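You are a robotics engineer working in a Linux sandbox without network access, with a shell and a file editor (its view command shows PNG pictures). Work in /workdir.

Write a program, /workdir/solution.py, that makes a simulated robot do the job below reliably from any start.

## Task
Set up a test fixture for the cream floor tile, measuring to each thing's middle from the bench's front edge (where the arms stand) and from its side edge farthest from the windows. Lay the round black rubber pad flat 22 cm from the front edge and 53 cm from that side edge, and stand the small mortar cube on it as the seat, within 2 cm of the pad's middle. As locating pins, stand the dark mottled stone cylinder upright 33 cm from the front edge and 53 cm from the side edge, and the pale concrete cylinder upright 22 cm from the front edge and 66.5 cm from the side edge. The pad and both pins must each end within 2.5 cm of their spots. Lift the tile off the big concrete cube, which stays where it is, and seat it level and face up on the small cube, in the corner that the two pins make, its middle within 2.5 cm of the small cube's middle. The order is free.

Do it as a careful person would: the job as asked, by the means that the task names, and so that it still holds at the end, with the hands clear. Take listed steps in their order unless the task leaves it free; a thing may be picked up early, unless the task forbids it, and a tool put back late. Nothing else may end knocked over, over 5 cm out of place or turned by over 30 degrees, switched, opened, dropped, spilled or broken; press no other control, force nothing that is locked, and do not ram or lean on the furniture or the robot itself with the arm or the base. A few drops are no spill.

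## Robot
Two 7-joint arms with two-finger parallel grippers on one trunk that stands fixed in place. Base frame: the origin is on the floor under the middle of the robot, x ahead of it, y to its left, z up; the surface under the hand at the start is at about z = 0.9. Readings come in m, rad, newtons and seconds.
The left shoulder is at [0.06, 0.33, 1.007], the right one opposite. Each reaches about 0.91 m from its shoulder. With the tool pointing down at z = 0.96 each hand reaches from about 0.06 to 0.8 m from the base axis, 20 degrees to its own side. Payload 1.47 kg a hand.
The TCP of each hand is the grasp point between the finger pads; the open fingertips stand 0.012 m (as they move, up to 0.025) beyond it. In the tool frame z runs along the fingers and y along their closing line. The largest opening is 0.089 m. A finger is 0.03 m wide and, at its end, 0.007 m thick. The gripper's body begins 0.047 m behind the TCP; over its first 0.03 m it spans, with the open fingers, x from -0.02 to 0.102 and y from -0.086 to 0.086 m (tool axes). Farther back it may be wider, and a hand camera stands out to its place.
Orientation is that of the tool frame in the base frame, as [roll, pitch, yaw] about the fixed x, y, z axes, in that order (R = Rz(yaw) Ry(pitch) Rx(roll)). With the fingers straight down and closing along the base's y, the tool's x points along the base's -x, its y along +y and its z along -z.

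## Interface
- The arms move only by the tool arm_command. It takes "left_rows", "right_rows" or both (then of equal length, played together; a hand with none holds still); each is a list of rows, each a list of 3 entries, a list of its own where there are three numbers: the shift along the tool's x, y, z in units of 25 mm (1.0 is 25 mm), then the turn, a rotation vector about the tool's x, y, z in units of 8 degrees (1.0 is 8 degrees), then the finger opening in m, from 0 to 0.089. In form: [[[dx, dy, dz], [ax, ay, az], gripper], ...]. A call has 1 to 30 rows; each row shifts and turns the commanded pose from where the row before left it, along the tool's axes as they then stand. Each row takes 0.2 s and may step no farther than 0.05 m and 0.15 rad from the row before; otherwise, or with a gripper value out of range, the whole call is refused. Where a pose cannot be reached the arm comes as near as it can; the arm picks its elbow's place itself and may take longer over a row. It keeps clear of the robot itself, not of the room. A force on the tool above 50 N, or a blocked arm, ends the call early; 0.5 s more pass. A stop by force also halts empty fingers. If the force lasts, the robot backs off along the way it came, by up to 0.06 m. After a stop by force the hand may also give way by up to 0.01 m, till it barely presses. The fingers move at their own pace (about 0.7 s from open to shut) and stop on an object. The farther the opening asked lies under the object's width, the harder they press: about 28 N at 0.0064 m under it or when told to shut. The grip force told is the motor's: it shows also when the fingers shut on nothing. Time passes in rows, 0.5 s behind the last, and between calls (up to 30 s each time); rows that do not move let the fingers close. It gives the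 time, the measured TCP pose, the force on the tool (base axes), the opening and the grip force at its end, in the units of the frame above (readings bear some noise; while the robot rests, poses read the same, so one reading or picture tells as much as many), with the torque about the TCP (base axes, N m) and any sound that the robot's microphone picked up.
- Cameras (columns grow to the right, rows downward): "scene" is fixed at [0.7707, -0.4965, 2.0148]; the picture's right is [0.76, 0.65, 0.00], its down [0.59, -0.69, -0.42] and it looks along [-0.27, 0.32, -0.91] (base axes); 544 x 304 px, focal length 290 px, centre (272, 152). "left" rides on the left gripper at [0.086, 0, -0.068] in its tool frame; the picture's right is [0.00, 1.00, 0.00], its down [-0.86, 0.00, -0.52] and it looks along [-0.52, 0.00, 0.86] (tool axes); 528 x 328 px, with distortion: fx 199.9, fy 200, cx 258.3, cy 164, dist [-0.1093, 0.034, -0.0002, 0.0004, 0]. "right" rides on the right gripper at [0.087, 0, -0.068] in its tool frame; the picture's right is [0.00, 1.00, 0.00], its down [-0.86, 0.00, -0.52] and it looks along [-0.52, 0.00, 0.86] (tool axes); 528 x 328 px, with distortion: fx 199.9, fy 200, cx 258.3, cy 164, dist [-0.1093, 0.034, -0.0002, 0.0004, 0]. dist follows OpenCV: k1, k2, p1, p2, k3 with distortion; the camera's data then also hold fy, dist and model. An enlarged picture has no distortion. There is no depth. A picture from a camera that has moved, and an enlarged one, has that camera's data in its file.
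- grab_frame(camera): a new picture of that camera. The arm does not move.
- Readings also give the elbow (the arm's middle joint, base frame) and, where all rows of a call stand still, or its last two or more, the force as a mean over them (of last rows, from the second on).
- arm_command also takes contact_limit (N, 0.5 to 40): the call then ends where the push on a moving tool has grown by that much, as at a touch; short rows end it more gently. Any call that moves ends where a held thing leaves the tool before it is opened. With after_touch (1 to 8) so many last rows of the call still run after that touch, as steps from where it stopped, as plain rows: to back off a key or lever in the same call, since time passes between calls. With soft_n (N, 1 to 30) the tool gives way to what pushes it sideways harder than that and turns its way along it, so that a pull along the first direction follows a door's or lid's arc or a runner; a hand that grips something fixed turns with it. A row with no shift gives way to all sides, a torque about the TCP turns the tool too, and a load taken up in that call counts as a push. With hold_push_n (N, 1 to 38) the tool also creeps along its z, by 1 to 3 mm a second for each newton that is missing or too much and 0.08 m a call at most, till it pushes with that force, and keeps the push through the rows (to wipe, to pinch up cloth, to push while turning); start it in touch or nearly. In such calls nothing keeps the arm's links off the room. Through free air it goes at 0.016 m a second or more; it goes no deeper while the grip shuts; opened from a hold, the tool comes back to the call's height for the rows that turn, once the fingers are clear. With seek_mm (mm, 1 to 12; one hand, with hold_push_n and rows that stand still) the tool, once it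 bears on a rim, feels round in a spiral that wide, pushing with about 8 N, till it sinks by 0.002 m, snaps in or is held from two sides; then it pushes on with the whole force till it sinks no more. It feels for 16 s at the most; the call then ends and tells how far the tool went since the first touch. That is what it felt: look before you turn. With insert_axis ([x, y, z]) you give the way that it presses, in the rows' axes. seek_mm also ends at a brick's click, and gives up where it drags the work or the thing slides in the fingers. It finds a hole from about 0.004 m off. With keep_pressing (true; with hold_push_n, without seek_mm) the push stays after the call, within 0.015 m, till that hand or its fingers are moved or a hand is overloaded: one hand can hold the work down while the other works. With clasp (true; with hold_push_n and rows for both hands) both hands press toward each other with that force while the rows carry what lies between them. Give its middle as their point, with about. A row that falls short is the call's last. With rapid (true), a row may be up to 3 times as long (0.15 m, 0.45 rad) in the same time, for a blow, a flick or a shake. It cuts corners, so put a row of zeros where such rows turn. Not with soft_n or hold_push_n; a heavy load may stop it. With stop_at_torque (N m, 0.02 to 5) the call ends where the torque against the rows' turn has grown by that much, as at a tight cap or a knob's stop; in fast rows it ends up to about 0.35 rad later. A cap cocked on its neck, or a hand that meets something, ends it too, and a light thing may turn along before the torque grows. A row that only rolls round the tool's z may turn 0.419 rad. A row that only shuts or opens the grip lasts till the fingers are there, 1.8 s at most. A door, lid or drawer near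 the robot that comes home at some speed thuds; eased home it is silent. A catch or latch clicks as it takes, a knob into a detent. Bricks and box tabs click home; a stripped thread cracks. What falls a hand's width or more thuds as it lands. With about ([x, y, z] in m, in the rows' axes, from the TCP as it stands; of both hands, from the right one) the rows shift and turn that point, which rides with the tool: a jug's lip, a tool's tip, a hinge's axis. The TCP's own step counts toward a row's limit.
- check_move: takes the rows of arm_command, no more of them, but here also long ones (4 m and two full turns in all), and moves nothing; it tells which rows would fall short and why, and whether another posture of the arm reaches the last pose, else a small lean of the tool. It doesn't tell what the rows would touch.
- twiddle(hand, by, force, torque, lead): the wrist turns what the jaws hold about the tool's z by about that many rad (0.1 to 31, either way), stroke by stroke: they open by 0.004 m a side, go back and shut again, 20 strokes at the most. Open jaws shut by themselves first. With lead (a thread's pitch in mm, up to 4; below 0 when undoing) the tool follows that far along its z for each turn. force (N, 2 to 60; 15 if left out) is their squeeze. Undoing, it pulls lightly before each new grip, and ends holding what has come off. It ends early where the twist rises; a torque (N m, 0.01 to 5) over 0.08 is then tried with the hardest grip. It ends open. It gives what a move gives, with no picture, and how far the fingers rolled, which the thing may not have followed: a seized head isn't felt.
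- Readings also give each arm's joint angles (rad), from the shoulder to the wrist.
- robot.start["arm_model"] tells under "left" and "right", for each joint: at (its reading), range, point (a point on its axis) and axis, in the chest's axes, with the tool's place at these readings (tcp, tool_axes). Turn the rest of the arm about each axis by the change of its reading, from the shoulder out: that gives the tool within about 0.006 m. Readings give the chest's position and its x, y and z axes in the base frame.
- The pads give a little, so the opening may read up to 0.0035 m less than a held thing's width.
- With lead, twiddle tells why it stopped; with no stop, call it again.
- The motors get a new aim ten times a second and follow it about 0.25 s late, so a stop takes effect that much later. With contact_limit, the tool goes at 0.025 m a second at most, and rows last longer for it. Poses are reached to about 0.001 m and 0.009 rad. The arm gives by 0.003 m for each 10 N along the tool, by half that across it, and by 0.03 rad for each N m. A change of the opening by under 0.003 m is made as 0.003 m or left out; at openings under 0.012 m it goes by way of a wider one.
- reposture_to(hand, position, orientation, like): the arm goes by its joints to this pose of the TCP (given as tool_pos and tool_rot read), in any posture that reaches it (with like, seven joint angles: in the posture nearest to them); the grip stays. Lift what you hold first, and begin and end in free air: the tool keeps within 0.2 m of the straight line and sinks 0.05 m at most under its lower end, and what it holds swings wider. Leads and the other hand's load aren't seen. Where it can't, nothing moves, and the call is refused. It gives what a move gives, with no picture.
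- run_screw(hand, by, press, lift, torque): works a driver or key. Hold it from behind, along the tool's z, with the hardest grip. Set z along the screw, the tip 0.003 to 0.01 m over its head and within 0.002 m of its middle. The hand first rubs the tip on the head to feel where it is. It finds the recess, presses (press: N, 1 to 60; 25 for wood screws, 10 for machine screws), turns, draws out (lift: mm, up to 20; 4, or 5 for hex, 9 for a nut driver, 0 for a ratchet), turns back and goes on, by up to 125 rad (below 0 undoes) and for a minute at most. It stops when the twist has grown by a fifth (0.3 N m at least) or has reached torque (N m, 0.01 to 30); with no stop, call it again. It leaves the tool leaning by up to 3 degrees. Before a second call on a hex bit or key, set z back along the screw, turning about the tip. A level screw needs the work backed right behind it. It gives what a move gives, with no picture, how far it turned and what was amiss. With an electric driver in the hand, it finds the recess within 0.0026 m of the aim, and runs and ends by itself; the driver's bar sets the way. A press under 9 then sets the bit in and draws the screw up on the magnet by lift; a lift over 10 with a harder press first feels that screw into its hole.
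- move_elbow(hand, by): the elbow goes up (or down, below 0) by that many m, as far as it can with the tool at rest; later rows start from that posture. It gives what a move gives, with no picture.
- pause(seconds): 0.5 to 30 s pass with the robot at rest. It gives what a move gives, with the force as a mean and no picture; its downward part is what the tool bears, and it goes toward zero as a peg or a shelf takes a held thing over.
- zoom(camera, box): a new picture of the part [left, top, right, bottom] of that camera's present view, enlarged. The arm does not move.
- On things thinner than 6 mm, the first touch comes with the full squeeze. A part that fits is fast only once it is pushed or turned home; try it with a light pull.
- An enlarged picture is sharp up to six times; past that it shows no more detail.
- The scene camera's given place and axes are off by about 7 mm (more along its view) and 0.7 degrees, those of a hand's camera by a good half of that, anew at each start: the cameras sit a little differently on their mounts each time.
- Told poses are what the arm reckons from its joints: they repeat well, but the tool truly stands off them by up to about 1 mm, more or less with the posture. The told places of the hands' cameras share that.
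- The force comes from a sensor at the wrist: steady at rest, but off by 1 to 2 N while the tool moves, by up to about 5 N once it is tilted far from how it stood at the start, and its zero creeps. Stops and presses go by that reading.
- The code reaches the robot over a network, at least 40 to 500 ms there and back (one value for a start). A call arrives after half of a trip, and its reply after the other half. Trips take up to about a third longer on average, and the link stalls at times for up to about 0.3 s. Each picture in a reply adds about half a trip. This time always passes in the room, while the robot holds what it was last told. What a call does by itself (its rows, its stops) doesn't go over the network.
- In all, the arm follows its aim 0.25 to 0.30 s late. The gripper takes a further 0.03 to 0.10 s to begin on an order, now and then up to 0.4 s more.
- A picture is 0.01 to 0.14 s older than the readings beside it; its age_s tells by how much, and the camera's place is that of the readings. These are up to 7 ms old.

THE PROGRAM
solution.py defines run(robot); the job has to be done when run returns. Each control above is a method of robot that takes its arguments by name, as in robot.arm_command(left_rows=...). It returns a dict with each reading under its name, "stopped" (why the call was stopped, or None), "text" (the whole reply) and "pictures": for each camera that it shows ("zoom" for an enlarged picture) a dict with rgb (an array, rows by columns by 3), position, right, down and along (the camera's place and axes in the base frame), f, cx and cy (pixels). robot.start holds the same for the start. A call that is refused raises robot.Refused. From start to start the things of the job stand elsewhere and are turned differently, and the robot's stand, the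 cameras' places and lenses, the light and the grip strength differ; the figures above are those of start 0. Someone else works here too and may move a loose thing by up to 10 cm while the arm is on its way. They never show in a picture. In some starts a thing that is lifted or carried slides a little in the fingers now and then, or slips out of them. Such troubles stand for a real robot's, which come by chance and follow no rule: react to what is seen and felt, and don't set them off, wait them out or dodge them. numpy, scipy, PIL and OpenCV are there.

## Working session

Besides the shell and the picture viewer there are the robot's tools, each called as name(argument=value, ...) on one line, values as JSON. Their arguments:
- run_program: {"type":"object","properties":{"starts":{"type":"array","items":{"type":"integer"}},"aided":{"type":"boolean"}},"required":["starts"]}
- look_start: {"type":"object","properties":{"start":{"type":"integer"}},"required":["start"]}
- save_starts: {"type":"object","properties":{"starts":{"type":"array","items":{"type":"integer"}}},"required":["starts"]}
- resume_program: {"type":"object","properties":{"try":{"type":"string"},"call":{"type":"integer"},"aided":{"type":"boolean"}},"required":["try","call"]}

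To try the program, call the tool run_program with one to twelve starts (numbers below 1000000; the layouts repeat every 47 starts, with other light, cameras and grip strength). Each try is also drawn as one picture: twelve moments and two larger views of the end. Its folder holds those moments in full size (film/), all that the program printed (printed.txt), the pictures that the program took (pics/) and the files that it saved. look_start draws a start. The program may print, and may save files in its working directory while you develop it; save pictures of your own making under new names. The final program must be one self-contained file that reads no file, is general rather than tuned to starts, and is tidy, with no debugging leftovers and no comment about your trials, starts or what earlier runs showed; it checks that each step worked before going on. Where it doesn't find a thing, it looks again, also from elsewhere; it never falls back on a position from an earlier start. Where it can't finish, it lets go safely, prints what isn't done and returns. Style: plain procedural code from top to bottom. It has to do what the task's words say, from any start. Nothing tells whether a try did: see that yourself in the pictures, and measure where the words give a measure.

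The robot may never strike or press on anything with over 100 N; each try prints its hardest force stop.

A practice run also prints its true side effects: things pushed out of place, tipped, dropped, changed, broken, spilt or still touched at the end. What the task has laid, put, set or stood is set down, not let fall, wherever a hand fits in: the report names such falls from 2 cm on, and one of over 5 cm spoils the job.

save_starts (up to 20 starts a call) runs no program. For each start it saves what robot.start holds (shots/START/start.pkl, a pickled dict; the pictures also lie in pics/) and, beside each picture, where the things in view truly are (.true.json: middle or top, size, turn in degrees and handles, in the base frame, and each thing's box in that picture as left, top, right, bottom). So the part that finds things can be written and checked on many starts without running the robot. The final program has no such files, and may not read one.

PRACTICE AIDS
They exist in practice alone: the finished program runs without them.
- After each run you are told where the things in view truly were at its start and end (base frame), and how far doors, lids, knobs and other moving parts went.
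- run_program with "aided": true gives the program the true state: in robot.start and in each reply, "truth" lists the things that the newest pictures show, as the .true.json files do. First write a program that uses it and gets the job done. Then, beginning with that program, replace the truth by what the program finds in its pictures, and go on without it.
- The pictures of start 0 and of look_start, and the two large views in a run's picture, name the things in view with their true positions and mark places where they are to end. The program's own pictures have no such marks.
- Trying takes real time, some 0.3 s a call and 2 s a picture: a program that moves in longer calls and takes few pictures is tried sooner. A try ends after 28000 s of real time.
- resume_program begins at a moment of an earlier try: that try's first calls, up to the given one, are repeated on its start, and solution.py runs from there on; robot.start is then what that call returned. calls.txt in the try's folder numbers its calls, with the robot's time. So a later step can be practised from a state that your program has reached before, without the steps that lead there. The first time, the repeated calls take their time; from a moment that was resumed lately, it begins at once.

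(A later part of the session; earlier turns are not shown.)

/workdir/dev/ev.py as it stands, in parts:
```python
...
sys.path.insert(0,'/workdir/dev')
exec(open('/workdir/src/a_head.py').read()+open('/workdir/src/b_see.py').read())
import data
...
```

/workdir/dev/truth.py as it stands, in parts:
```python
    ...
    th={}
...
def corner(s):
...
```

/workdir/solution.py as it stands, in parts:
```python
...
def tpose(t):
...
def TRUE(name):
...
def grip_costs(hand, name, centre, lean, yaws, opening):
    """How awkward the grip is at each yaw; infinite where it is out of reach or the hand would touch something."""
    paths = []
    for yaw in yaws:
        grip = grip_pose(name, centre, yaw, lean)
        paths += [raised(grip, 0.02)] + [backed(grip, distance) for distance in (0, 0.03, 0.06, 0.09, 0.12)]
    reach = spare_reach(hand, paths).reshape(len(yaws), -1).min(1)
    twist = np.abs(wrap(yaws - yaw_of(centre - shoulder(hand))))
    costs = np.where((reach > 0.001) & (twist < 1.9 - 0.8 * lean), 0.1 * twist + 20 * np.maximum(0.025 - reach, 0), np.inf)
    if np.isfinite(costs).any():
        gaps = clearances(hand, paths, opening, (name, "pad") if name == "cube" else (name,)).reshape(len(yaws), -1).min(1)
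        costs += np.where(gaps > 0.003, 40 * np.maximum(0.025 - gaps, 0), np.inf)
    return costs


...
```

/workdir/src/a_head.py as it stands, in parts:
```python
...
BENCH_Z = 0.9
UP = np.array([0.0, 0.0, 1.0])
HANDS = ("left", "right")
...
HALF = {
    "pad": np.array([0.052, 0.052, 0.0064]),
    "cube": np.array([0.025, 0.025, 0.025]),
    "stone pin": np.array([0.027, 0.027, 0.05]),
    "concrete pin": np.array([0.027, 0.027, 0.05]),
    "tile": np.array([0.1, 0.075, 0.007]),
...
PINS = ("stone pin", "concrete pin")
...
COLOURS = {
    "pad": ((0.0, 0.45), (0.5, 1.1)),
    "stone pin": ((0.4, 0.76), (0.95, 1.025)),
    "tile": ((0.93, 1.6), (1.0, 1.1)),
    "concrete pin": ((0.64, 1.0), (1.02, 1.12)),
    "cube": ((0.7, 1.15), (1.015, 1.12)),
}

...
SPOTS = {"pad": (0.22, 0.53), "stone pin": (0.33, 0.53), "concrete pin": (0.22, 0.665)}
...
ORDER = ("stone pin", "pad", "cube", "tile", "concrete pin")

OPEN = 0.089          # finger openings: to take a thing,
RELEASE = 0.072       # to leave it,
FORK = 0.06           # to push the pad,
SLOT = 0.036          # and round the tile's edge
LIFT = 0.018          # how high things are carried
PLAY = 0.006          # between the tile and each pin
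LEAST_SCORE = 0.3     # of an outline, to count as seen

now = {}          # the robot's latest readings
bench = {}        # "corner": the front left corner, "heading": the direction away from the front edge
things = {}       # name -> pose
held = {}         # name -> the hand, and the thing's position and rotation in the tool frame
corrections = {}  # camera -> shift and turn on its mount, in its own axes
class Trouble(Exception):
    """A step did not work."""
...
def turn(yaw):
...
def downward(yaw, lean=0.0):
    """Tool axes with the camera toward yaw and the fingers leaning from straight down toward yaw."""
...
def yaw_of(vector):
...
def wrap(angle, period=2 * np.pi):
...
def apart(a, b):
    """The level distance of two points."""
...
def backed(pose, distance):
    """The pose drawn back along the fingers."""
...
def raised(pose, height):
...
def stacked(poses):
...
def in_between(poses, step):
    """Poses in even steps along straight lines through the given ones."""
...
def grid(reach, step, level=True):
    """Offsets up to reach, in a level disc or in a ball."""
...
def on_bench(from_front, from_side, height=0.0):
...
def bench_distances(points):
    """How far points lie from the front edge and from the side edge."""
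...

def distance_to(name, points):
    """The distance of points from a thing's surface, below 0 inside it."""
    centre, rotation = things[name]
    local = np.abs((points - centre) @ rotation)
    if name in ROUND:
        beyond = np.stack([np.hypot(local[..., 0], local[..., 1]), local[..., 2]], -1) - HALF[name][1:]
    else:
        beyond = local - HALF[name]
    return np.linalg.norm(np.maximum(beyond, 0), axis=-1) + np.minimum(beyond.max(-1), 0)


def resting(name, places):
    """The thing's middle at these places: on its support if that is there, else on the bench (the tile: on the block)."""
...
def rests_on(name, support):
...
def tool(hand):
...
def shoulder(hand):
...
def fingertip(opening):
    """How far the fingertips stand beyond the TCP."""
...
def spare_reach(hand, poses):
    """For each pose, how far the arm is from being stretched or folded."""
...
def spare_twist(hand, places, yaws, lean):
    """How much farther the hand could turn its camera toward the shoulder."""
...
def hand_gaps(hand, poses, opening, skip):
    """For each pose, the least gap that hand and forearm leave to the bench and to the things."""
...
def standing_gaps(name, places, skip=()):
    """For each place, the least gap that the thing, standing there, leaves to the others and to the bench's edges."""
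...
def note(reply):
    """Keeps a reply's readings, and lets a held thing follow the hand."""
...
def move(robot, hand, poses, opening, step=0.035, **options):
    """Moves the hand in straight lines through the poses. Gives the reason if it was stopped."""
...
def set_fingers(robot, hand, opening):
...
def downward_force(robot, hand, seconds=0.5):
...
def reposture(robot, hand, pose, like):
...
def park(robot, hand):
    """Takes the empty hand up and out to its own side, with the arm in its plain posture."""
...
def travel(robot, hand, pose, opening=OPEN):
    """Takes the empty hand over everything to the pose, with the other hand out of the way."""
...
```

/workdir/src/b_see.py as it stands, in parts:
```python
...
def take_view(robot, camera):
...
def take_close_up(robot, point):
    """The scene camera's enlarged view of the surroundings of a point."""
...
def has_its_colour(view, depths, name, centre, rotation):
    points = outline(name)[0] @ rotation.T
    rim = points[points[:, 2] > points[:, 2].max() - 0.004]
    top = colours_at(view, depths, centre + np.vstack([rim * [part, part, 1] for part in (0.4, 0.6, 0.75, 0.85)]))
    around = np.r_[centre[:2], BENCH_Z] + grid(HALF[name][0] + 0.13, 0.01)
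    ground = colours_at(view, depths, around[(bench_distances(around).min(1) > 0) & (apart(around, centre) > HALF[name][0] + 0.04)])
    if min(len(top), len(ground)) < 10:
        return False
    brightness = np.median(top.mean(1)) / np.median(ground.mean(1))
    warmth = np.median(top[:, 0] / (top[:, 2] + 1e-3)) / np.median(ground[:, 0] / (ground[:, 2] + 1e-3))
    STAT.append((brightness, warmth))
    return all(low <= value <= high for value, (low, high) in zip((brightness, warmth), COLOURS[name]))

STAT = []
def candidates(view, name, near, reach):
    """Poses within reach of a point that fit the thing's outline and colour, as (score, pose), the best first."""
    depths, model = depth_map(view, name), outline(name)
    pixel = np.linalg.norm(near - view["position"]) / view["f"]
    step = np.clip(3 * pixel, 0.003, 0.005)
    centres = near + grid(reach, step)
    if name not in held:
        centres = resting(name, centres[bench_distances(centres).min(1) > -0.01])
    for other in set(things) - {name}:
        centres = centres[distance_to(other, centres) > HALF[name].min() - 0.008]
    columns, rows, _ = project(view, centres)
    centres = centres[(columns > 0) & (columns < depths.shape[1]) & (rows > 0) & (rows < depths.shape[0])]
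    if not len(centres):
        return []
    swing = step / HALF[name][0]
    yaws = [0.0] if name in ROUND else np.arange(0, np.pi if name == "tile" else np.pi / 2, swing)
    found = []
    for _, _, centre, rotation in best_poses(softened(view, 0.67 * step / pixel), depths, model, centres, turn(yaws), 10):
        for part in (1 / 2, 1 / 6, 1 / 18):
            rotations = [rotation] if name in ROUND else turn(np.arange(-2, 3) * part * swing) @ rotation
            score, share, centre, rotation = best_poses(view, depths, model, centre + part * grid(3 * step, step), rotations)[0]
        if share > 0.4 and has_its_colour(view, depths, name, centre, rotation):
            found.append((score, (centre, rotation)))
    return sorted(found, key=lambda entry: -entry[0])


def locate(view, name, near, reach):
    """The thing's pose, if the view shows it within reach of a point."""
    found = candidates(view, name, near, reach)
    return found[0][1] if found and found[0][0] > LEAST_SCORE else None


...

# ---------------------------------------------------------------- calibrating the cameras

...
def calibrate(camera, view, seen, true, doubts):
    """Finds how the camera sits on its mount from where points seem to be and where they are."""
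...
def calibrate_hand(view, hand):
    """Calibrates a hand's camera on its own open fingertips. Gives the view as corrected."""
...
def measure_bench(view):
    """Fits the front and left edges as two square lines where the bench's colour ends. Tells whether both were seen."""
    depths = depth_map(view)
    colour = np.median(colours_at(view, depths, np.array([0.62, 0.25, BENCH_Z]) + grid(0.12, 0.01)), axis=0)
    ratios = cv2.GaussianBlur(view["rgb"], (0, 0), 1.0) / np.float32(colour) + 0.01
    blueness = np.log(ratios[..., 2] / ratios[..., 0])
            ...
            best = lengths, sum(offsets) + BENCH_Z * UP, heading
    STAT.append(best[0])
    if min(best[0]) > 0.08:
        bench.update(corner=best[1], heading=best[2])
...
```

View /tmp/g1.png

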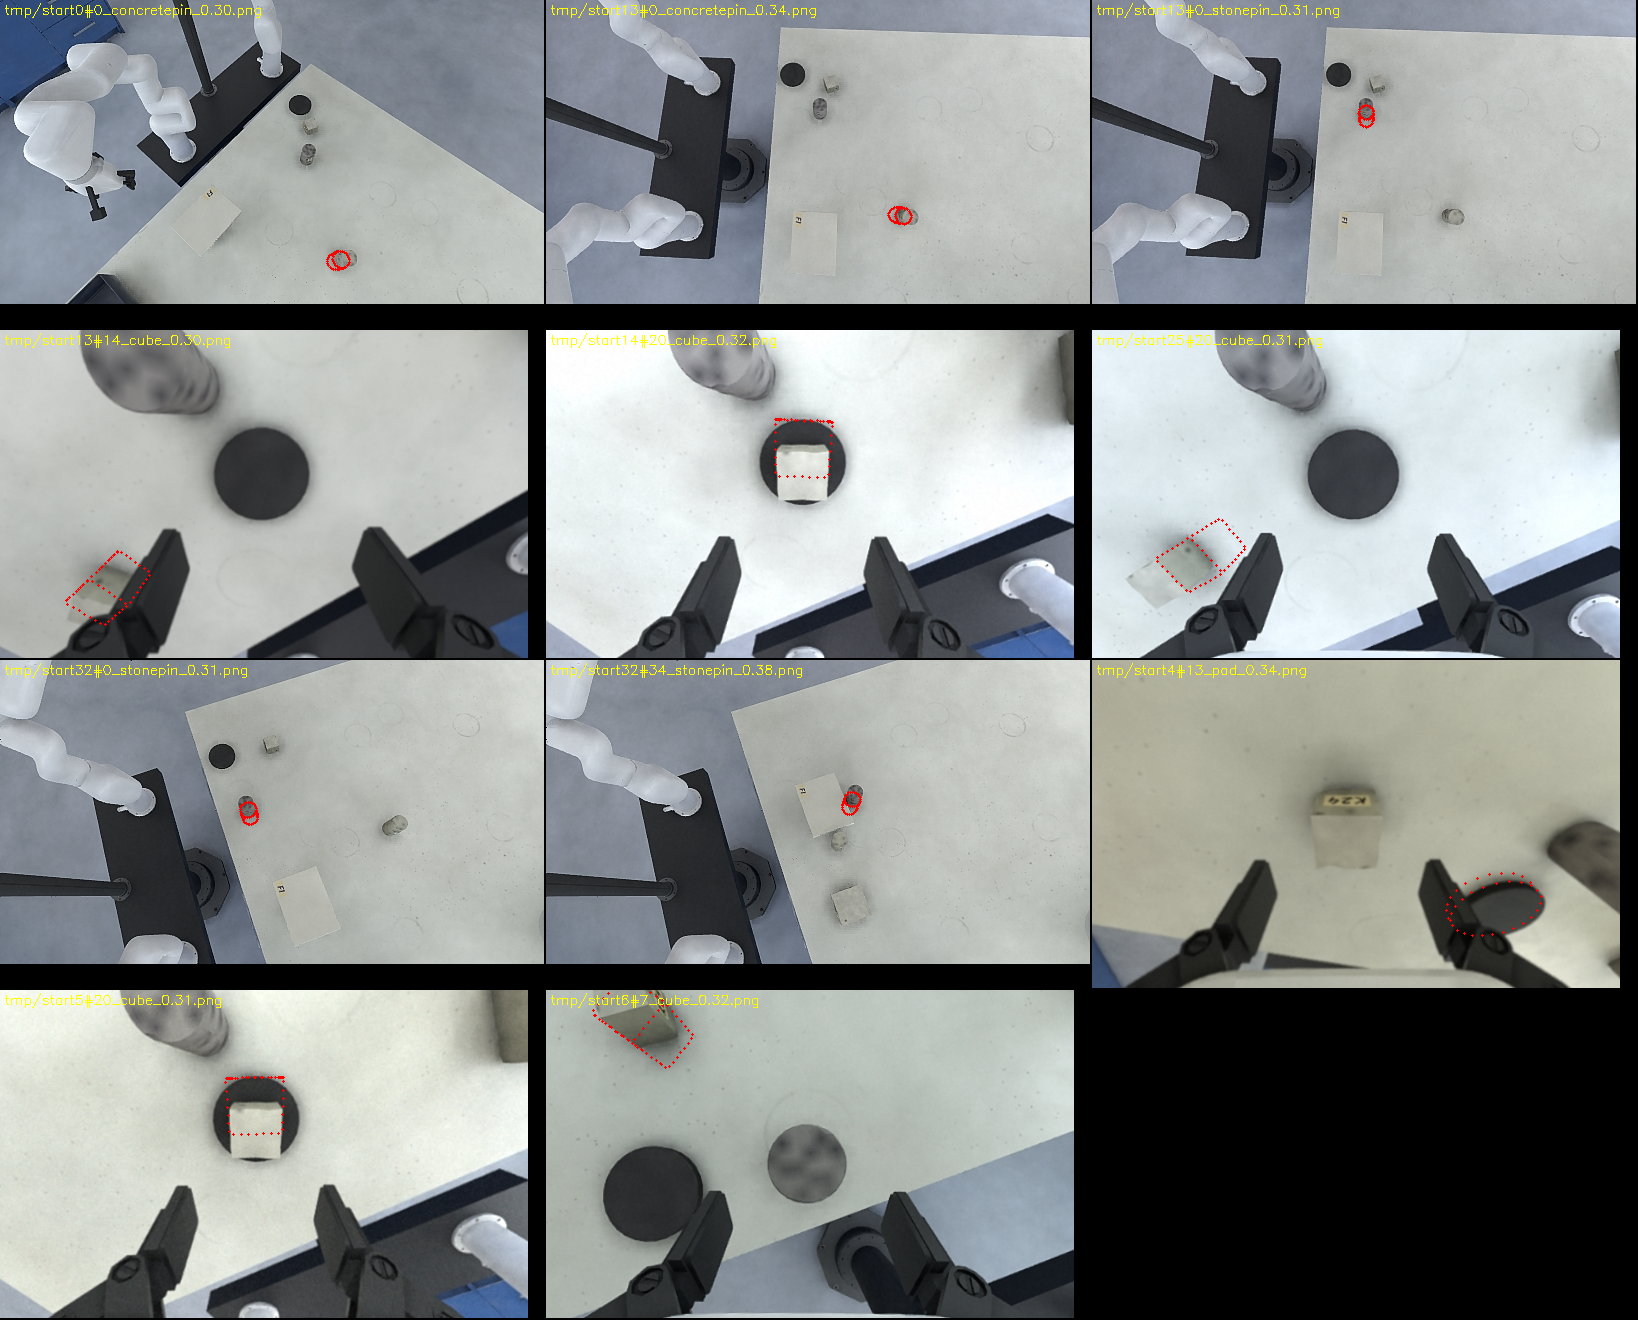

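```bash
cd /workdir && python3 - <<'EOF'
s=open('src/b_see.py').read()
s=s.replace("    STAT.append((brightness, warmth))\n","").replace("\nSTAT = []\n","\n\n").replace("    STAT.append(best[0])\n","")
s=s.replace("for part in (0.4, 0.6, 0.75, 0.85)","for part in (0.5, 0.65, 0.78, 0.88)")
s=s.replace('''as (score, pose), the best first''','''as (score, share in view, pose), the best first''')
s=s.replace("found.append((score, (centre, rotation)))","found.append((score, share, (centre, rotation)))")
a=s.index("def locate("); b=s.index("# ---------------------------------------------------------------- calibrating")
s=s[:a]+'''def locate(view, name, near, reach, plainly=False):
    """The thing's pose, if the view shows it within reach of a point; with plainly, only a clear and full sight counts."""
    for score, share, pose in candidates(view, name, near, reach)[:1]:
        if score > LEAST_SCORE and (not plainly or score > SURE_SCORE and share > 0.7):
            return pose
    return None


'''+s[b:]
open('src/b_see.py','w').write(s)
s=open('src/a_head.py').read()
s=s.replace('''LEAST_SCORE = 0.3     # of an outline, to count as seen
''','''LEAST_SCORE = 0.3     # how well an outline must fit to count as seen,
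SURE_SCORE = 0.38     # and to be beyond doubt
''')
s=s.replace('''def distance_to(name, points):
    """The distance of points from a thing's surface, below 0 inside it."""
    centre, rotation = things[name]
''','''def distance_to(name, points, pose=None):
    """The distance of points from a thing's surface, below 0 inside it."""
    centre, rotation = pose or things[name]
''')
s=s.replace('''    "pad": ((0.0, 0.45), (0.5, 1.1)),
    "stone pin": ((0.4, 0.76), (0.95, 1.025)),
    "tile": ((0.93, 1.6), (1.0, 1.1)),
''','''    "tile": ((0.93, 1.6), (1.0, 1.1)),
    "pad": ((0.0, 0.45), (0.5, 1.1)),
    "stone pin": ((0.4, 0.76), (0.95, 1.025)),
''')
open('src/a_head.py','w').write(s)
EOF
cat > src/c_track.py <<'EOF'


# ---------------------------------------------------------------- keeping track of the things

def observe(view, name, reach=0.13, plainly=False):
    """Tells whether the thing is seen near its last place. Notes its pose from a sharp, steep view, or if it has moved."""
    pose = locate(view, name, things[name][0], reach, plainly)
    if pose is not None:
        line = pose[0] - view["position"]
        distance = np.linalg.norm(line)
        if distance < 0.0016 * view["f"] and line[2] < -0.5 * distance or apart(pose[0], things[name][0]) > 0.01:
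            things[name] = pose
    return pose is not None


def look(robot, hand, target=None):
    """Brings the things near the hand's camera up to date. Tells whether the target was seen."""
    view = take_view(robot, hand)
    near = [name for name in COLOURS if name not in held and np.linalg.norm(things[name][0] - view["position"]) < 0.4]
    return target in [name for name in near if observe(view, name, plainly=name != target)]


def others_moved(earlier, target):
    return any(apart(earlier[name][0], things[name][0]) > 0.01 for name in things if name != target)


def overlook(robot, hand, point):
    """The hand camera's view of a point from well above."""
    yaw, distance = yaw_of(point - shoulder(hand)), apart(point, shoulder(hand))
    span = np.clip(distance - 0.03, 0.35, 0.6)
    position = shoulder(hand) * [1, 1, 0] + turn(yaw) @ [span, 0, BENCH_Z + 0.29]
    travel(robot, hand, (position, downward(yaw, 0.45 + distance - span)))
    view = take_view(robot, hand)
    return view if hand in corrections else calibrate_hand(view, hand)


def nearer_hand(point):
    return HANDS[int(apart(point, shoulder("right")) < apart(point, shoulder("left")))]


def find(robot, name, overview):
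    """Searches the bench: at the likely places of the overview, enlarged, and then with the hands' cameras."""
    middle = on_bench(0.3, 0.55)
    guesses = [things[name][0]] if name in things else []
    guesses += [pose[0] for _, _, pose in candidates(overview, name, middle, 0.65)[:3]]
    places = [on_bench(from_front, from_side) for from_front in (0.15, 0.45) for from_side in (0.25, 0.55, 0.85)]
    places = guesses[:1] + [places[i] for i in np.argsort(apart(np.array(places), (guesses or [middle])[0]))]
    best, best_score = None, LEAST_SCORE
    for count, point in enumerate(guesses + places):
        if count < len(guesses):
            found = candidates(take_close_up(robot, point), name, point, 0.13)
        else:
            found = candidates(overlook(robot, nearer_hand(point), point), name, point, 0.3)
        if found and found[0][0] > best_score:
            best_score, _, best = found[0]
        if best_score > SURE_SCORE or best is not None and count >= len(guesses):
            break
    if best is None:
        raise Trouble("the %s is not to be seen" % name)
    things[name] = best


def look_over(robot):
    """With the hands out of the way, checks that each thing is where it was last seen, unless the tile covers it."""
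    for hand in HANDS:
        park(robot, hand)
    overview = take_view(robot, "scene")
    for name in COLOURS:
        covered = name in ("pad", "cube") and rests_on("tile", "cube")
        if not covered and not observe(overview, name, 0.03):
            find(robot, name, overview)


def survey(robot):
    """Measures the bench, finds the things and calibrates the three cameras."""
    for hand in HANDS:
        park(robot, hand)
    for point in ((0.45, 0.33, BENCH_Z), (0.6, 0.55, BENCH_Z), (0.45, 0.1, BENCH_Z)):
        if measure_bench(overlook(robot, "left", np.array(point))):
            break
    else:
        raise Trouble("the bench's edges are not to be seen")
    views = [overlook(robot, "left", on_bench(0.2, 0.22))]
    measure_bench(views[0])

    park(robot, "left")
    overview = take_view(robot, "scene")
    for name in COLOURS:
        find(robot, name, overview)
        things.setdefault("block", raised(things["tile"], -HALF["tile"][2] - HALF["block"][2]))
    views.append(overlook(robot, "right", things["tile"][0]))

    seen, true, doubts = [], [], []
    for name in COLOURS:
        distances = [np.linalg.norm(things[name][0] - view["position"]) for view in views]
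        pose = locate(views[np.argmin(distances)], name, things[name][0], 0.04)
        if pose is not None:
            seen.append(things[name][0])
            true.append(pose[0])
            doubts.append(0.02 * min(distances) ** 2)
            things[name] = pose
    if seen:
        calibrate("scene", overview, seen, true, doubts)
    things["block"] = raised(things["tile"], -HALF["tile"][2] - HALF["block"][2])
EOF
cat > src/d_plan.py <<'EOF'


# ---------------------------------------------------------------- planning
# A plan is a hand and its way: a list of poses that begins at the thing. Where there is no way, the plan is None.

def grip_poses(name, centres, yaws, lean):
    """The hand's poses on the cube or on an upright pin. A hand that leans far takes a pin higher up."""
    far = np.clip((lean - 0.75) / 0.25, 0, 1)
    offset = [0, 0, 0.009] if name == "cube" else [-0.008 * far, 0, 0.027 + 0.013 * far]
    return centres + turn(yaws) @ offset, downward(yaws, lean)


def ignored_with(name):
    """What does not hinder a hand that moves this thing."""
    return (name, "pad") if name == "cube" else (name,)


def grip_costs(hand, name, centre, yaws, lean, opening):
    """How awkward the grip is at each yaw; infinite where it is out of reach or the hand would touch something."""
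    grips = grip_poses(name, centre, yaws, lean)
    stages = [raised(grips, LIFT)] + [backed(grips, distance) for distance in (0, 0.03, 0.06, 0.09, 0.12)]
    reach = np.min([spare_reach(hand, poses) for poses in stages], axis=0)
    twist = spare_twist(hand, centre, yaws, lean)
    costs = np.where((reach > 0.001) & (twist > 0), 0.1 * (2 - twist) + 20 * np.maximum(0.025 - reach, 0), np.inf)
    if np.isfinite(costs).any():
        gaps = np.min([hand_gaps(hand, poses, opening, ignored_with(name)) for poses in stages], axis=0)
        costs += np.where(gaps > 0.003, 40 * np.maximum(0.025 - gaps, 0), np.inf)
    return costs


def shortest_way(hand, name, goal, lean, takes, puts, skip):
    """The best low way over a lattice of places and yaws. The ends are rows of x, y, yaw and cost."""
    start = things[name][0]
    places = (start + goal) / 2 + grid(apart(start, goal) / 2 + 0.16, 0.015)
    nodes = np.array([(x, y, yaw) for x, y, _ in places[standing_gaps(name, places, skip) > 0.004] for yaw in YAWS])
    nodes = np.vstack([takes[:, :3], puts[:, :3], nodes.reshape(-1, 3)])
    is_end = np.arange(len(nodes)) < len(takes) + len(puts)
    centres = np.c_[nodes[:, :2], np.full(len(nodes), max(start[2], goal[2]) + LIFT)]
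    positions, rotations = grip_poses(name, centres, nodes[:, 2], lean)

    reach = spare_reach(hand, (positions, rotations))
    usable = np.flatnonzero(is_end | (reach > 0.002) & (spare_twist(hand, centres, nodes[:, 2], lean) > 0))
    gaps = np.zeros(len(nodes))
    gaps[usable] = np.minimum(hand_gaps(hand, (positions[usable], rotations[usable]), RELEASE, ignored_with(name)),
                              standing_gaps(name, centres[usable], skip))
    usable = np.flatnonzero(is_end | (gaps > 0.004))
    effort = 1 + 20 * np.maximum(1 - gaps / 0.035, 0) ** 2 + 100 * np.maximum(0.015 - reach, 0)

    scaled = nodes * [1, 1, 0.06]
    first, second = usable[cKDTree(scaled[usable]).query_pairs(0.027, output_type="ndarray")].T
    lengths = (np.linalg.norm(scaled[first] - scaled[second], axis=1) + 1e-6) * (effort[first] + effort[second]) / 2
    costs, previous = dijkstra(csr_matrix((lengths, (first, second)), shape=(len(nodes),) * 2), directed=False,
                               indices=np.arange(len(takes)), return_predecessors=True)
    costs = takes[:, 3:] + costs[:, len(takes):len(takes) + len(puts)] + puts[:, 3]
    if np.isinf(costs.min()):
        return None
    take, put = np.unravel_index(costs.argmin(), costs.shape)
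    chain = [len(takes) + put]
    while chain[0] != take:
        chain.insert(0, previous[take, chain[0]])
    return [grip_poses(name, start, takes[take, 2], lean)] + [(positions[i], rotations[i]) for i in chain]


def plan_carry(name, goal):
    """The plan for taking the cube or a pin from above, with the least lean that reaches both places."""
    start, rotation = things[name]
    skip = ("pad",) if name == "cube" and max(start[2], goal[2]) > BENCH_Z + HALF["cube"][2] + 0.005 else ()
    if standing_gaps(name, goal[None], skip)[0] < 0.002:
        return None
    take_yaws = wrap(yaw_of(rotation[:, 0]) + np.arange(4) * np.pi / 2) if name == "cube" else YAWS
    take_yaws = take_yaws[np.abs(take_yaws) <= YAWS.max()]
    choices = []
    for hand in HANDS:
        for lean in np.radians([0, 10, 20, 30, 35, 40, 45, 50, 55, 60, 65]):
            ends = []
            for centre, yaws, opening in ((start, take_yaws, OPEN), (goal, YAWS, RELEASE)):
                costs = grip_costs(hand, name, centre, yaws, lean, opening)
                ends.append(np.c_[np.tile(centre[:2], (len(yaws), 1)), yaws, costs][np.isfinite(costs)])
            if len(ends[0]) and len(ends[1]):
                stretch = apart(start, shoulder(hand)) + apart(goal, shoulder(hand))
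                choices.append((ends[0][:, 3].min() + ends[1][:, 3].min() + lean + stretch / 2, hand, lean, ends))
    for _, hand, lean, ends in sorted(choices, key=lambda choice: choice[0])[:6]:
        way = shortest_way(hand, name, goal, lean, *ends, skip)
        if way:
            return hand, way
    return None


def plan_straight_push(start, end):
    """The cost and the plan for pushing the pad with the flanks of two parted fingers."""
    skip = ("pad", "cube") if rests_on("cube", "pad") else ("pad",)
    places = np.linspace(start, end, int(apart(start, end) / 0.01) + 2)
    pad_gaps = standing_gaps("pad", places, skip)
    best = np.inf, None
    if pad_gaps.min() < min(pad_gaps[0], 0.004):
        return best
    direction = yaw_of(end - start)
    ahead = turn(direction)[:, 0]
    for flank, lean in ((1, 0.0), (-1, 0.0), (-1, 0.3), (-1, 0.6)):
        yaw = direction if flank > 0 else wrap(direction + np.pi)
        rotation = downward(yaw, lean)
        behind = np.sqrt(HALF["pad"][0] ** 2 - (FORK / 2) ** 2) + 0.009 * np.tan(lean) - 0.0015
        offset = (0.004 - HALF["pad"][2]) * UP - behind * ahead - rotation @ [0.015 * flank, 0, fingertip(FORK)]
        way = [(start + offset - 0.012 * ahead, rotation), (end + offset, rotation)]
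        path = stacked([backed(way[0], 0.04), backed(way[0], 0.08), way[0], *[(place + offset, rotation) for place in places]])
        for hand in HANDS:
            reach, twist = spare_reach(hand, path).min(), spare_twist(hand, path[0], yaw, lean).min()
            if reach < 0.004 or twist < 0 or abs(yaw) > YAWS.max():
                continue
            gap = hand_gaps(hand, path, FORK, skip).min()
            if "cube" in skip:
                gap = min(gap, hand_gaps(hand, stacked([(things["pad"][0] + offset, rotation)]), FORK, set(things) - {"cube"})[0])
            cost = (0.15 + apart(start, end) + lean + 0.02 * flank * -1 + 0.03 * (2 - twist) + 5 * max(0.025 - reach, 0)
                    + 20 * max(0.016 - gap, 0) + 20 * max(0.016 - pad_gaps[1:].min(), 0))
            if gap > 0.004 and cost < best[0]:
                best = cost, (hand, way)
    return best


def plan_push(goal):
    """The plan for pushing the pad straight to the goal, or for the first of two pushes."""
    start = things["pad"][0]
    best_cost, best_plan = plan_straight_push(start, goal)
    for via in (start + goal) / 2 + grid(apart(start, goal) / 2 + 0.08, 0.025):
        if 0.3 + apart(start, via) + apart(via, goal) < best_cost and min(apart(start, via), apart(via, goal)) > 0.02:
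            cost, plan = plan_straight_push(start, via)
            cost += plan_straight_push(via, goal)[0] if plan else 0
            if cost < best_cost:
                best_cost, best_plan = cost, plan
    return best_plan


def tile_heading():
    """The direction of the tile's short sides, away from the robot."""
    return bench["heading"] + wrap(yaw_of(things["tile"][1][:, 1]) - bench["heading"], np.pi)


def edge_grip(centre, heading):
    """The left hand's pose on the tile's left edge: level, aimed at its middle, the wrist and camera toward the robot."""
    along = turn(heading + 0.22) @ [0, -1, 0]
    return centre - 0.084 * along, np.column_stack([np.cross(-UP, along), -UP, along])


def plan_tile(goal):
    """The plan for the tile: up, across, down a little short of the goal, and then level on to just above it."""
    take, put = edge_grip(things["tile"][0], tile_heading()), edge_grip(goal, bench["heading"])
    aside = put[0] - 0.012 * turn(bench["heading"])[:, 0], put[1]
    top = max(take[0][2], put[0][2]) + 0.025
    way = [take, raised(take, top - take[0][2]), raised(aside, top - put[0][2]), raised(aside, 0.012), raised(put, 0.012)]
    path = stacked(in_between([raised(backed(take, 0.1), 0.17), backed(take, 0.07), *way, put, backed(put, 0.07)], 0.015))
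    gaps = [hand_gaps("left", path, SLOT, ("tile", "block", "cube", "pad")).min() - 0.002]
    for name in set(PINS) & set(things):
        gaps += [distance_to("tile", np.r_[things[name][0][:2], goal[2]], (middle, turn(bench["heading"] + np.pi / 2)))
                 - HALF[name][0] for middle in (goal, goal + aside[0] - put[0])]
    return ("left", way) if min(gaps) > 0.002 and spare_reach("left", path).min() > 0 else None


def plan_move(name, goal):
    if name == "pad":
        return plan_push(goal)
    return plan_tile(goal) if name == "tile" else plan_carry(name, goal)


def plan_if(other, pose, name, goal):
    """The plan for the thing if the other one had that pose, or with None if it were gone."""
    before = things[other]
    things[other] = pose or raised(before, 9.0)
    plan = plan_move(name, goal)
    things[other] = before
    return plan


def waiting_places(name):
    """Places where the thing could wait, the handiest first: near, and clear of the others and of the tile's way."""
    places = np.array([on_bench(from_front, from_side, HALF[name][2])
                       for from_front in np.arange(0.06, 0.52, 0.04) for from_side in np.arange(0.12, 1.0, 0.05)])
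    busy = np.vstack([np.linspace(things["block"][0], on_bench(0.2, 0.25), 14), [on_bench(*spot) for spot in SPOTS.values()]])
    stretch = np.minimum(*[apart(places, shoulder(hand)) for hand in HANDS])
    gaps, way = standing_gaps(name, places), apart(places, things[name][0])
    costs = (way + 3 * np.maximum(stretch - 0.7, 0) + 10 * np.maximum(0.08 - gaps, 0)
             + 10 * np.maximum(0.15 - apart(places[:, None], busy).min(1), 0))
    return [places[i] for i in np.argsort(costs) if gaps[i] > 0.02 and stretch[i] < 0.88 and way[i] > 0.04]


def plan_room(name, goal):
    """Which thing to stand where, so that there is a plan for this one. It may be the thing itself."""
    movable = [other for other in ("concrete pin", "cube", "stone pin") if other == name or not rests_on(other, "pad")]
    hindering = [other for other in movable if other != name and plan_if(other, None, name, goal)]
    for other in [name] * (name in movable) + hindering:
        for place in waiting_places(other)[:20]:
            if plan_if(other, (place, things[other][1]), name, goal) and plan_carry(other, place):
                return other, place
    raise Trouble("there is no free way for the " + name)
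EOF
cat > src/e_act.py <<'EOF'


# ---------------------------------------------------------------- handling

def approach(robot, name, goal, opening, last_look):
    """Brings a hand to the thing in stages, looking at each. Gives the plan, or None if the scene has to be gone over anew."""
    for _ in range(4):
        plan, planned = plan_move(name, goal), dict(things)
        if plan is None:
            return None
        hand, way = plan
        travel(robot, hand, backed(way[0], 0.12), opening)
        for distance in (0.12, 0.06, 0.0):
            touched = distance < 0.12 and move(robot, hand, [backed(way[0], distance)], opening, step=0.005, contact_limit=5)
            seen = distance < last_look or look(robot, hand, name)
            swing = wrap(yaw_of(things[name][1][:, 0]) - yaw_of(planned[name][1][:, 0]), np.pi / 2) * (name == "cube")
            steady = apart(things[name][0], planned[name][0]) < 0.005 and abs(swing) < 0.1
            if touched or not seen or not steady or others_moved(planned, name):
                break
        else:
            return plan
        if distance < 0.12:
            move(robot, hand, [backed(way[0], 0.12)], opening, step=0.02)
            seen = look(robot, hand, name)
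        if not seen or others_moved(planned, name):
            return None
    return None


def take_hold(name, hand):
    position, axes = tool(hand)
    held[name] = hand, (things[name][0] - position) @ axes, axes.T @ things[name][1]


def grip_and_lift(robot, hand, name, lifted):
    """Gives the force that the empty hand reads and the thing's weight, which is 0 if it has not come along."""
    unloaded = downward_force(robot, hand)
    set_fingers(robot, hand, 0.0)
    if abs(now[hand + "_opening"] - 2 * HALF[name].min()) > 0.005:
        return unloaded, 0.0
    take_hold(name, hand)
    move(robot, hand, [lifted], 0.0, step=0.006)
    weight = downward_force(robot, hand) - unloaded
    return unloaded, weight if weight > 1.5 else 0.0


def lower(robot, name):
    """Lowers the held thing straight down until it touches."""
    hand = held[name][0]
    height = things[name][0][2] - resting(name, things[name][0])[2]
    move(robot, hand, [raised(tool(hand), -height - 0.008)], 0.0, step=0.002, contact_limit=4)


def release(robot, hand, name):
    """Opens the fingers and draws them off the thing."""
    if held.pop(name, None):
        things[name] = resting(name, things[name][0]), turn(yaw_of(things[name][1][:, 0]))
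    if name == "tile":
        set_fingers(robot, hand, SLOT)
        move(robot, hand, [backed(tool(hand), 0.07)], SLOT, step=0.008)
    else:
        set_fingers(robot, hand, RELEASE)
        move(robot, hand, [raised(backed(tool(hand), 0.09), 0.03)], RELEASE, step=0.015)


def carry(robot, hand, name, way, weight):
    """Follows the way in short stretches. Ends where the weight is gone, or goes back to a free place if things change."""
    planned, borne = dict(things), downward_force(robot, hand)
    stretches = [way[first:first + 3] for first in range(0, len(way), 3)]
    for count, stretch in enumerate(stretches):
        touched = move(robot, hand, stretch, 0.0, step=0.005, contact_limit=5)
        before, borne = borne, downward_force(robot, hand)
        if before - borne > weight / 2:
            print("The %s has slipped." % name)
            return
        if (len(stretches) - count) % 2:
            look(robot, hand)
        if touched or others_moved(planned, name):
            for pose in way[3 * count::-1]:
                move(robot, hand, [pose], 0.0, step=0.005, contact_limit=5)
                if standing_gaps(name, things[name][0][None])[0] > 0.01:
                    break
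            return


def move_upright(robot, name, goal):
    """Takes a pin or the cube from above and stands it with its middle at the goal."""
    plan = approach(robot, name, goal, OPEN, last_look=0.0)
    if plan is None:
        return
    hand, way = plan
    _, weight = grip_and_lift(robot, hand, name, way[1])
    if weight:
        carry(robot, hand, name, way[1:], weight)
    if name in held:
        lower(robot, name)
    release(robot, hand, name)
    look(robot, hand, name)


def push_pad(robot, goal):
    """The pad is wider than the jaws open, so it is slid along the bench."""
    plan = approach(robot, "pad", goal, FORK, last_look=0.06)
    if plan is None:
        return
    hand, (start, end) = plan
    riders = ["pad", "cube"] if rests_on("cube", "pad") else ["pad"]
    move(robot, hand, [end], FORK, step=0.005, contact_limit=6)
    ahead = (end[0] - start[0]) / apart(end[0], start[0])
    for name in riders:
        things[name] = things[name][0] + max(apart(tool(hand)[0], start[0]) - 0.012, 0) * ahead, things[name][1]
    clear = tool(hand)[0] - 0.006 * ahead, end[1]
    move(robot, hand, [clear, backed(clear, 0.12)], FORK, step=0.015)
    look(robot, hand, "pad")


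def seat_tile(robot, unloaded):
    """Lowers the tile until its support bears the whole weight."""
    lower(robot, "tile")
    for _ in range(8):
        if downward_force(robot, "left", 1.0) - unloaded < 1.0:
            return
        move(robot, "left", [raised(tool("left"), -0.002)], 0.0)


def move_tile(robot, goal):
    """Takes the tile by its overhanging left edge and lays it level with its middle at the goal."""
    plan = plan_tile(goal)
    if plan is None:
        return
    planned, take = dict(things), plan[1][0]
    for hand in HANDS:
        park(robot, hand)
    reposture(robot, "left", raised(backed(take, 0.1), 0.17), [0.7, 0.6, 0.1, 1.6, 2.3, 0.8, 2.0])
    if move(robot, "left", [backed(take, 0.07)], SLOT, step=0.005, contact_limit=8):
        return
    observe(take_close_up(robot, things["tile"][0]), "tile")
    plan = plan_tile(goal)
    if plan is None or others_moved(planned, None):
        return
    take, lifted, over, aside, put = plan[1]
    if move(robot, "left", [backed(take, 0.07), take], SLOT, step=0.005, contact_limit=5):
        move(robot, "left", [backed(take, 0.07)], SLOT, step=0.008)
        return

    unloaded, weight = grip_and_lift(robot, "left", "tile", lifted)
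    if weight > 6:
        touched = move(robot, "left", [over], 0.0, step=0.005, contact_limit=6)
        look(robot, "left")
        if touched or others_moved(planned, "tile"):
            move(robot, "left", [lifted], 0.0, step=0.01)
        else:
            move(robot, "left", [aside], 0.0, step=0.005, contact_limit=6)
            move(robot, "left", [aimed_tile(robot, aside, put)], 0.0, step=0.003, contact_limit=6)
    if "tile" in held:
        seat_tile(robot, unloaded)
    release(robot, "left", "tile")
    park(robot, "left")
    observe(take_close_up(robot, things["tile"][0]), "tile")


def aimed_tile(robot, aside, put):
    """The pose put, corrected for how one picture shows the tile in the fingers and the stone pin beside it."""
    downward_force(robot, "left", 1.0)
    view = take_close_up(robot, things["tile"][0])
    observe(view, "stone pin", 0.015)
    pose = locate(view, "tile", things["tile"][0], 0.03)
    if pose is None or not rests_on_place(put):
        return put
    things["tile"] = pose
    take_hold("tile", "left")
    swing = turn(bench["heading"] - tile_heading())
    position = goal_of("tile") - swing @ (pose[0] - tool("left")[0])
    return np.r_[position[:2], put[0][2]], swing @ put[1]


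def rests_on_place(put):
    return apart(put[0] + 0.084 * put[1][:, 2], things["cube"][0]) < 0.03


def bring(robot, name, goal):
    if name == "pad":
        push_pad(robot, goal)
    elif name == "tile":
        move_tile(robot, goal)
    else:
        move_upright(robot, name, goal)


def let_go(robot):
    """Sets down what a hand still holds."""
    for name, (hand, _, _) in list(held.items()):
        lower(robot, name)
        release(robot, hand, name)


# ---------------------------------------------------------------- the job

def goal_of(name):
    """Where the thing's middle belongs. Tile and pins give way to each other a little, so that they neither touch nor gape."""
    if name == "cube":
        return resting("cube", things["pad"][0])
    clearance = HALF["stone pin"][0] + PLAY
    if name == "tile":
        seat = bench_distances(things["cube"][0])
        pins = np.array([bench_distances(things["stone pin"][0])[0], SPOTS["concrete pin"][1]])
        return resting("tile", on_bench(*seat + np.clip(pins - clearance - HALF["tile"][1::-1] - seat, -0.013, 0.013)))
    goal = on_bench(*SPOTS[name], HALF[name][2])
    if name in PINS and rests_on("tile", "cube"):
        outward = (goal - on_bench(*SPOTS["pad"], HALF[name][2])) / apart(goal, on_bench(*SPOTS["pad"]))
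        goal += outward * np.clip(clearance - distance_to("tile", np.r_[goal[:2], things["tile"][0][2]]), 0, 0.012)
    return goal


def unfinished():
    """The things that are not yet in their places, in the order of work."""
    errors = {name: np.linalg.norm(things[name][0] - goal_of(name)) for name in ORDER}
    errors["tile"] += 0.1 * abs(tile_heading() - bench["heading"])
    settled = ("pad", "cube", "tile") if rests_on("tile", "cube") and errors["tile"] < 0.014 else ()
    return [name for name in ORDER if errors[name] > (0.016 if name in settled else 0.009)]


def work_on(robot, name):
    """One go at a thing, after clearing its way if need be."""
    goal = goal_of(name)
    if name in ("pad", "cube") and rests_on("tile", "cube"):
        name, goal = "tile", resting("tile", things["block"][0])
    if name == "tile" and not (rests_on("tile", "block") or rests_on("tile", "cube")):
        raise Trouble("the tile lies on neither cube")
    if plan_move(name, goal) is None:
        other, place = plan_room(name, goal)
        bring(robot, other, place)
        if other == name:
            return
    bring(robot, name, goal)


def run(robot):
    note(robot.start)
    left, surveyed, troubles = list(ORDER), False, 0
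    for _ in range(30):
        try:
            if not surveyed:
                survey(robot)
                surveyed = True
            look_over(robot)
            left = unfinished()
            if not left:
                break
            work_on(robot, left[0])
        except (Trouble, robot.Refused) as trouble:
            print("Trouble:", trouble)
            let_go(robot)
            troubles += 1
            if troubles > 3:
                break
    for hand in HANDS:
        park(robot, hand)
    print("Not in place: " + ", ".join(left) if left else "The fixture is set up.")
EOF
python3 - <<'EOF'
s=open('/workdir/src/a_head.py').read()
s=s.replace('''OPEN = 0.089          # finger''','''YAWS = np.radians(np.arange(-120, 121, 15))  # where a hand's camera may point

OPEN = 0.089          # finger''')
open('/workdir/src/a_head.py','w').write(s)
EOF
cat > src/z_dev.py <<'EOF'


# ======== DEV HOOKS
import pickle, builtins, time as _time
LOGF = open("log.txt", "w", buffering=1)
def log(*a): builtins.print(*a, file=LOGF)
def print(*a): log("PRINT", *a); builtins.print(*a)
np.set_printoptions(precision=3, suppress=True, linewidth=200)
NAMES = {"capping pad": "pad", "mortar cube": "cube", "rock core": "stone pin", "drilled concrete core": "concrete pin", "floor tile": "tile", "concrete cube": "block"}
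LOG, LAST, CALLS = [], {}, [0]
def truth(): return {NAMES[t["name"]]: t for t in now.get("truth", []) if t["name"] in NAMES}
def uv(p): return (bench_distances(p) * 1000).round().astype(int).tolist() if bench else p
def hook(name, after=None, before=None):
    f = globals()[name]
    def g(*a, **k):
        if before: before(*a, **k)
        t = _time.time(); r = f(*a, **k)
        if after: after(r, _time.time() - t, *a, **k)
        return r
    globals()[name] = g
def _note(r, dt, reply):
    CALLS[0] += 1
    for n, t in truth().items():
        if n in LAST and n not in held and np.linalg.norm(np.array(t["centre"]) - LAST[n]) > 0.004: log("   TRUE-MOVED", n, uv(LAST[n]), uv(np.array(t["centre"])), t["centre"][2], t["yaw"], t["tilt"])
        LAST[n] = np.array(t["centre"])
    odd = [l for l in reply.get("text", "").split("\n") if "sound" in l or "heard" in l]
    if odd: log("   SOUND", odd)
def _state(hand, goal):
    p, r = tool(hand)
    e = "" if goal is None else "err %s %.1f" % ((1000 * (p - goal[0])).round(), np.degrees(Rotation.from_matrix(r @ goal[1].T).magnitude()))
    log("   c%d t%.1f" % (CALLS[0] - 1, now["t"]), hand, uv(p), "z%.0f" % (1000 * (p[2] - 0.9)), e, "F", now[hand + "_wrist_force"], "o", now[hand + "_opening"], now[hand + "_grasp_force"], (now["stopped"] or "")[:100])
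def _view(r, dt, picture, camera):
    LOG.append(dict(now, pictures={"zoom" if "zoom" in now["pictures"] else camera: picture}, name=None, bench=dict(bench), known=dict(things), held=dict(held), corrections=dict(corrections)))
    log("  view #%d" % (len(LOG) - 1), camera, "c%d" % (CALLS[0] - 1))
def _cand(r, dt, view, name, near, reach):
    t = truth().get(name)
    if r: log("     see", name, "%.2f/%.2f" % r[0][:2], uv(r[0][2][0]), "" if name not in things else "shift %.0f" % (1000 * apart(r[0][2][0], things[name][0])), "" if not t else "ERR %s" % (1000 * (r[0][2][0] - t["centre"])).round(), "next %.2f" % r[1][0] if len(r) > 1 else "")
    else: log("     see", name, "none")
def _plan(r, dt, name, goal):
    log(" plan", name, uv(things[name][0]), "->", uv(goal), r and (r[0], "lean %.0f" % np.degrees(np.arccos(-r[1][0][1][2, 2])), "yaw", np.degrees([yaw_of(p[1][:, 1]) + np.pi / 2 for p in (r[1][0], r[1][-1])]).round(), [uv(p[0]) for p in r[1][1::4]]), "%.1fs" % dt)
hook("note", _note)
hook("move", lambda r, dt, robot, hand, poses, *a, **k: _state(hand, poses[-1]))
hook("reposture", lambda r, dt, robot, hand, pose, like: _state(hand, pose))
hook("set_fingers", lambda r, dt, robot, hand, o: _state(hand, None))
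hook("downward_force", lambda r, dt, *a: log("      force %.1f" % r))
hook("view_of", _view); hook("candidates", _cand); hook("plan_move", _plan)
hook("work_on", before=lambda robot, name: log("== work_on", name, {n: uv(p[0]) for n, p in things.items()}))
hook("plan_room", lambda r, dt, *a: log(" ROOM", r[0], uv(r[1]), "%.0fs" % dt))
hook("find", before=lambda robot, name, v: log(" FIND", name))
hook("measure_bench", lambda r, dt, v: log(" bench", r, bench))
hook("calibrate", lambda r, dt, camera, *a: log(" calibrated", camera, (1000 * corrections[camera]).round(1)))
hook("grip_and_lift", lambda r, dt, robot, hand, name, *a: log(" WEIGHT", name, "%.1f" % r[1]))
_run = run
def run(robot):
    try:
        _run(robot)
    finally:
        log("END", {n: uv(p[0]) for n, p in things.items()}, bench, "t", now["t"])
        pickle.dump(LOG, open("log.pkl", "wb"))
EOF
cat > build.sh <<'EOF'
cd /workdir; cat src/a_head.py src/b_see.py src/c_track.py src/d_plan.py src/e_act.py > clean.py
if [ "$1" = clean ]; then cp clean.py solution.py; else cat clean.py src/z_dev.py > solution.py; fi
EOF
bash build.sh
cat > dev/evp.py <<'EOF'
# offline check of the planner over the known layouts
import sys,time; sys.path.insert(0,'/workdir/dev')
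exec(open('/workdir/clean.py').read())
import truth as T, data
np.set_printoptions(precision=3,suppress=True,linewidth=200)
uv=lambda p:(bench_distances(p)*1000).round().astype(int).tolist()
def bring(robot,name,goal):
    t=time.time(); plan=plan_move(name,goal)
    if plan is None: out.append('%s NONE'%name); return
    hand,way=plan
    if name=='pad':
        d=way[1][0]-way[0][0]; d=d*(1-0.012/np.linalg.norm(d))
        for n in (['cube'] if rests_on('cube','pad') else [])+['pad']: things[n]=things[n][0]+d,things[n][1]
    else: things[name]=goal,things[name][1]
    out.append('%s:%s%.0f%s'%(name.split()[0][:5],hand[0].upper(),np.degrees(np.arccos(-way[0][1][2,2])),'' if apart(things[name][0],goal_of(name))<0.005 else '@%s'%uv(things[name][0])))
def load(s):
    now.update(T.start(s)); things.clear()
    for n,t in T.things(s).items():
        if n in data.NAMES: things[data.NAMES[n]]=data.tpose(t)
    things['tile']=things['tile'][0],turn(np.pi/2)
    things['block']=raised(things['tile'],-0.057); bench.update(corner=np.r_[T.corner(s),0.9],heading=0.0)
if __name__=='__main__':
  for s in range(int(sys.argv[1]),34,int(sys.argv[2])):
    load(s); out=[]; t=time.time()
    try:
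        for _ in range(14):
            if not unfinished(): break
            work_on(None,unfinished()[0])
    except Trouble as e: out.append('TROUBLE %s'%e)
    print(s,T.corner(s).round(2),' '.join(out),unfinished() or '','%.0fs'%(time.time()-t),flush=True)
EOF
export OMP_NUM_THREADS=1; (python3 dev/evp.py 0 2 > /tmp/e0.txt 2>&1 &  python3 dev/evp.py 1 2 > /tmp/e1.txt 2>&1; wait); cat /tmp/e0.txt /tmp/e1.txt | sort -n
```

```text
0 [0.27 0.38] stone:R0 pad:L0@[92, 355] pad:L0 cube:R0 tile:L90 concr:R55  3s
1 [0.37 0.48] stone:L20 pad:L0 cube:L10 tile:L90 concr:R55  2s
2 [0.27 0.38] stone:R0 pad:L0 cube:L10 tile:L90 concr:R30  2s
3 [0.47 0.53] stone:L35 pad:L0@[166, 496] pad:L0 cube:L20 tile:L90 concr:R20  2s
4 [0.32 0.53] stone:L10 pad:L0 cube:L0 tile:L90 concr:R50  2s
5 [0.42 0.53] stone:L30 pad:L0 cube:L10 tile:L90 concr:R20  2s
6 [0.47 0.53] stone:L35 pad:L0 cube:L20 tile:L90 concr:R30  1s
7 [0.37 0.58] stone:L20 pad:L0@[119, 305] pad:L0 cube:L0 tile:L90 concr:R35  2s
8 [0.42 0.53] stone:R30 pad:L0 cube:L10 tile:L90 concr:L30  2s
9 [0.27 0.38] stone:R0 pad:R0 cube:R0 tile:L90 concr:R55  2s
10 [0.32 0.53] stone:R10 pad:L0 cube:L0 tile:L90 concr:R30  2s
11 [0.42 0.53] stone:L30 pad:L0@[182, 498] pad:L0 cube:L10 tile:L90 concr:R30  2s
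12 [0.37 0.48] stone:L20 pad:L0@[85, 355] pad:L0 cube:L10 tile:L90 concr:R55  2s
13 [0.42 0.53] stone:L30 pad:L0 cube:L10 tile:L90 concr:R55  2s
14 [0.42 0.53] stone:L30 pad:L0 cube:L10 tile:L90 concr:R10  2s
15 [0.37 0.58] stone:L20 pad:L0 cube:L0 tile:L90 concr:R35  2s
16 [0.37 0.38] stone:R10 pad:L0@[141, 410] pad:L0 cube:R10 tile:L90 concr:R30  2s
17 [0.42 0.48] stone:R20 pad:L0@[85, 271] pad:L0 cube:L10 tile:L90 concr:R20  2s
18 [0.42 0.48] stone:R20 pad:L0@[137, 428] pad:L0 cube:L10 tile:L90 concr:R55  2s
19 [0.42 0.53] stone:R30 pad:L0 cube:L10 tile:L90 concr:R20  1s
20 [0.42 0.48] stone:R20 pad:L0 cube:L10 tile:L90 concr:R20  1s
21 [0.42 0.53] stone:R30 pad:L0 cube:L10 tile:L90 concr:R45  2s
22 [0.27 0.38] stone:R0 pad:L0@[96, 381] pad:L0 cube:R0 tile:L90 concr:R55  3s
23 [0.37 0.48] stone:L20 pad:L0@[120, 397] pad:L0 cube:L10 tile:L90 concr:R40  2s
24 [0.42 0.53] stone:L30 pad:L0@[132, 458] pad:L0 cube:L10 tile:L90 concr:R30  2s
25 [0.47 0.53] stone:R35 pad:L0@[159, 488] pad:L0 cube:L20 tile:L90 concr:R40  2s
26 [0.32 0.73] stone:L0 pad:L0@[80, 312] pad:L0 cube:L0 tile:L90 concr:L45  2s
27 [0.37 0.58] stone:L20 pad:L0 cube:L0 tile:L90 concr:R20  2s
28 [0.42 0.48] stone:L30 pad:L0 cube:L10 tile:L90 concr:R0  1s
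29 [0.47 0.58] stone:L30 pad:L0 cube:L10 tile:L90 concr:L55  1s
30 [0.37 0.58] stone:L20 pad:L0 cube:L0 tile:L90 concr:R30  2s
31 [0.37 0.58] stone:L20 pad:L0 cube:L0 tile:L90 concr:R55  2s
32 [0.37 0.58] stone:L20 pad:L0 cube:L0 tile:L90 concr:R60  2s
33 [0.37 0.53] stone:L20 pad:L0 cube:L0 tile:L90 concr:R55  2s
```

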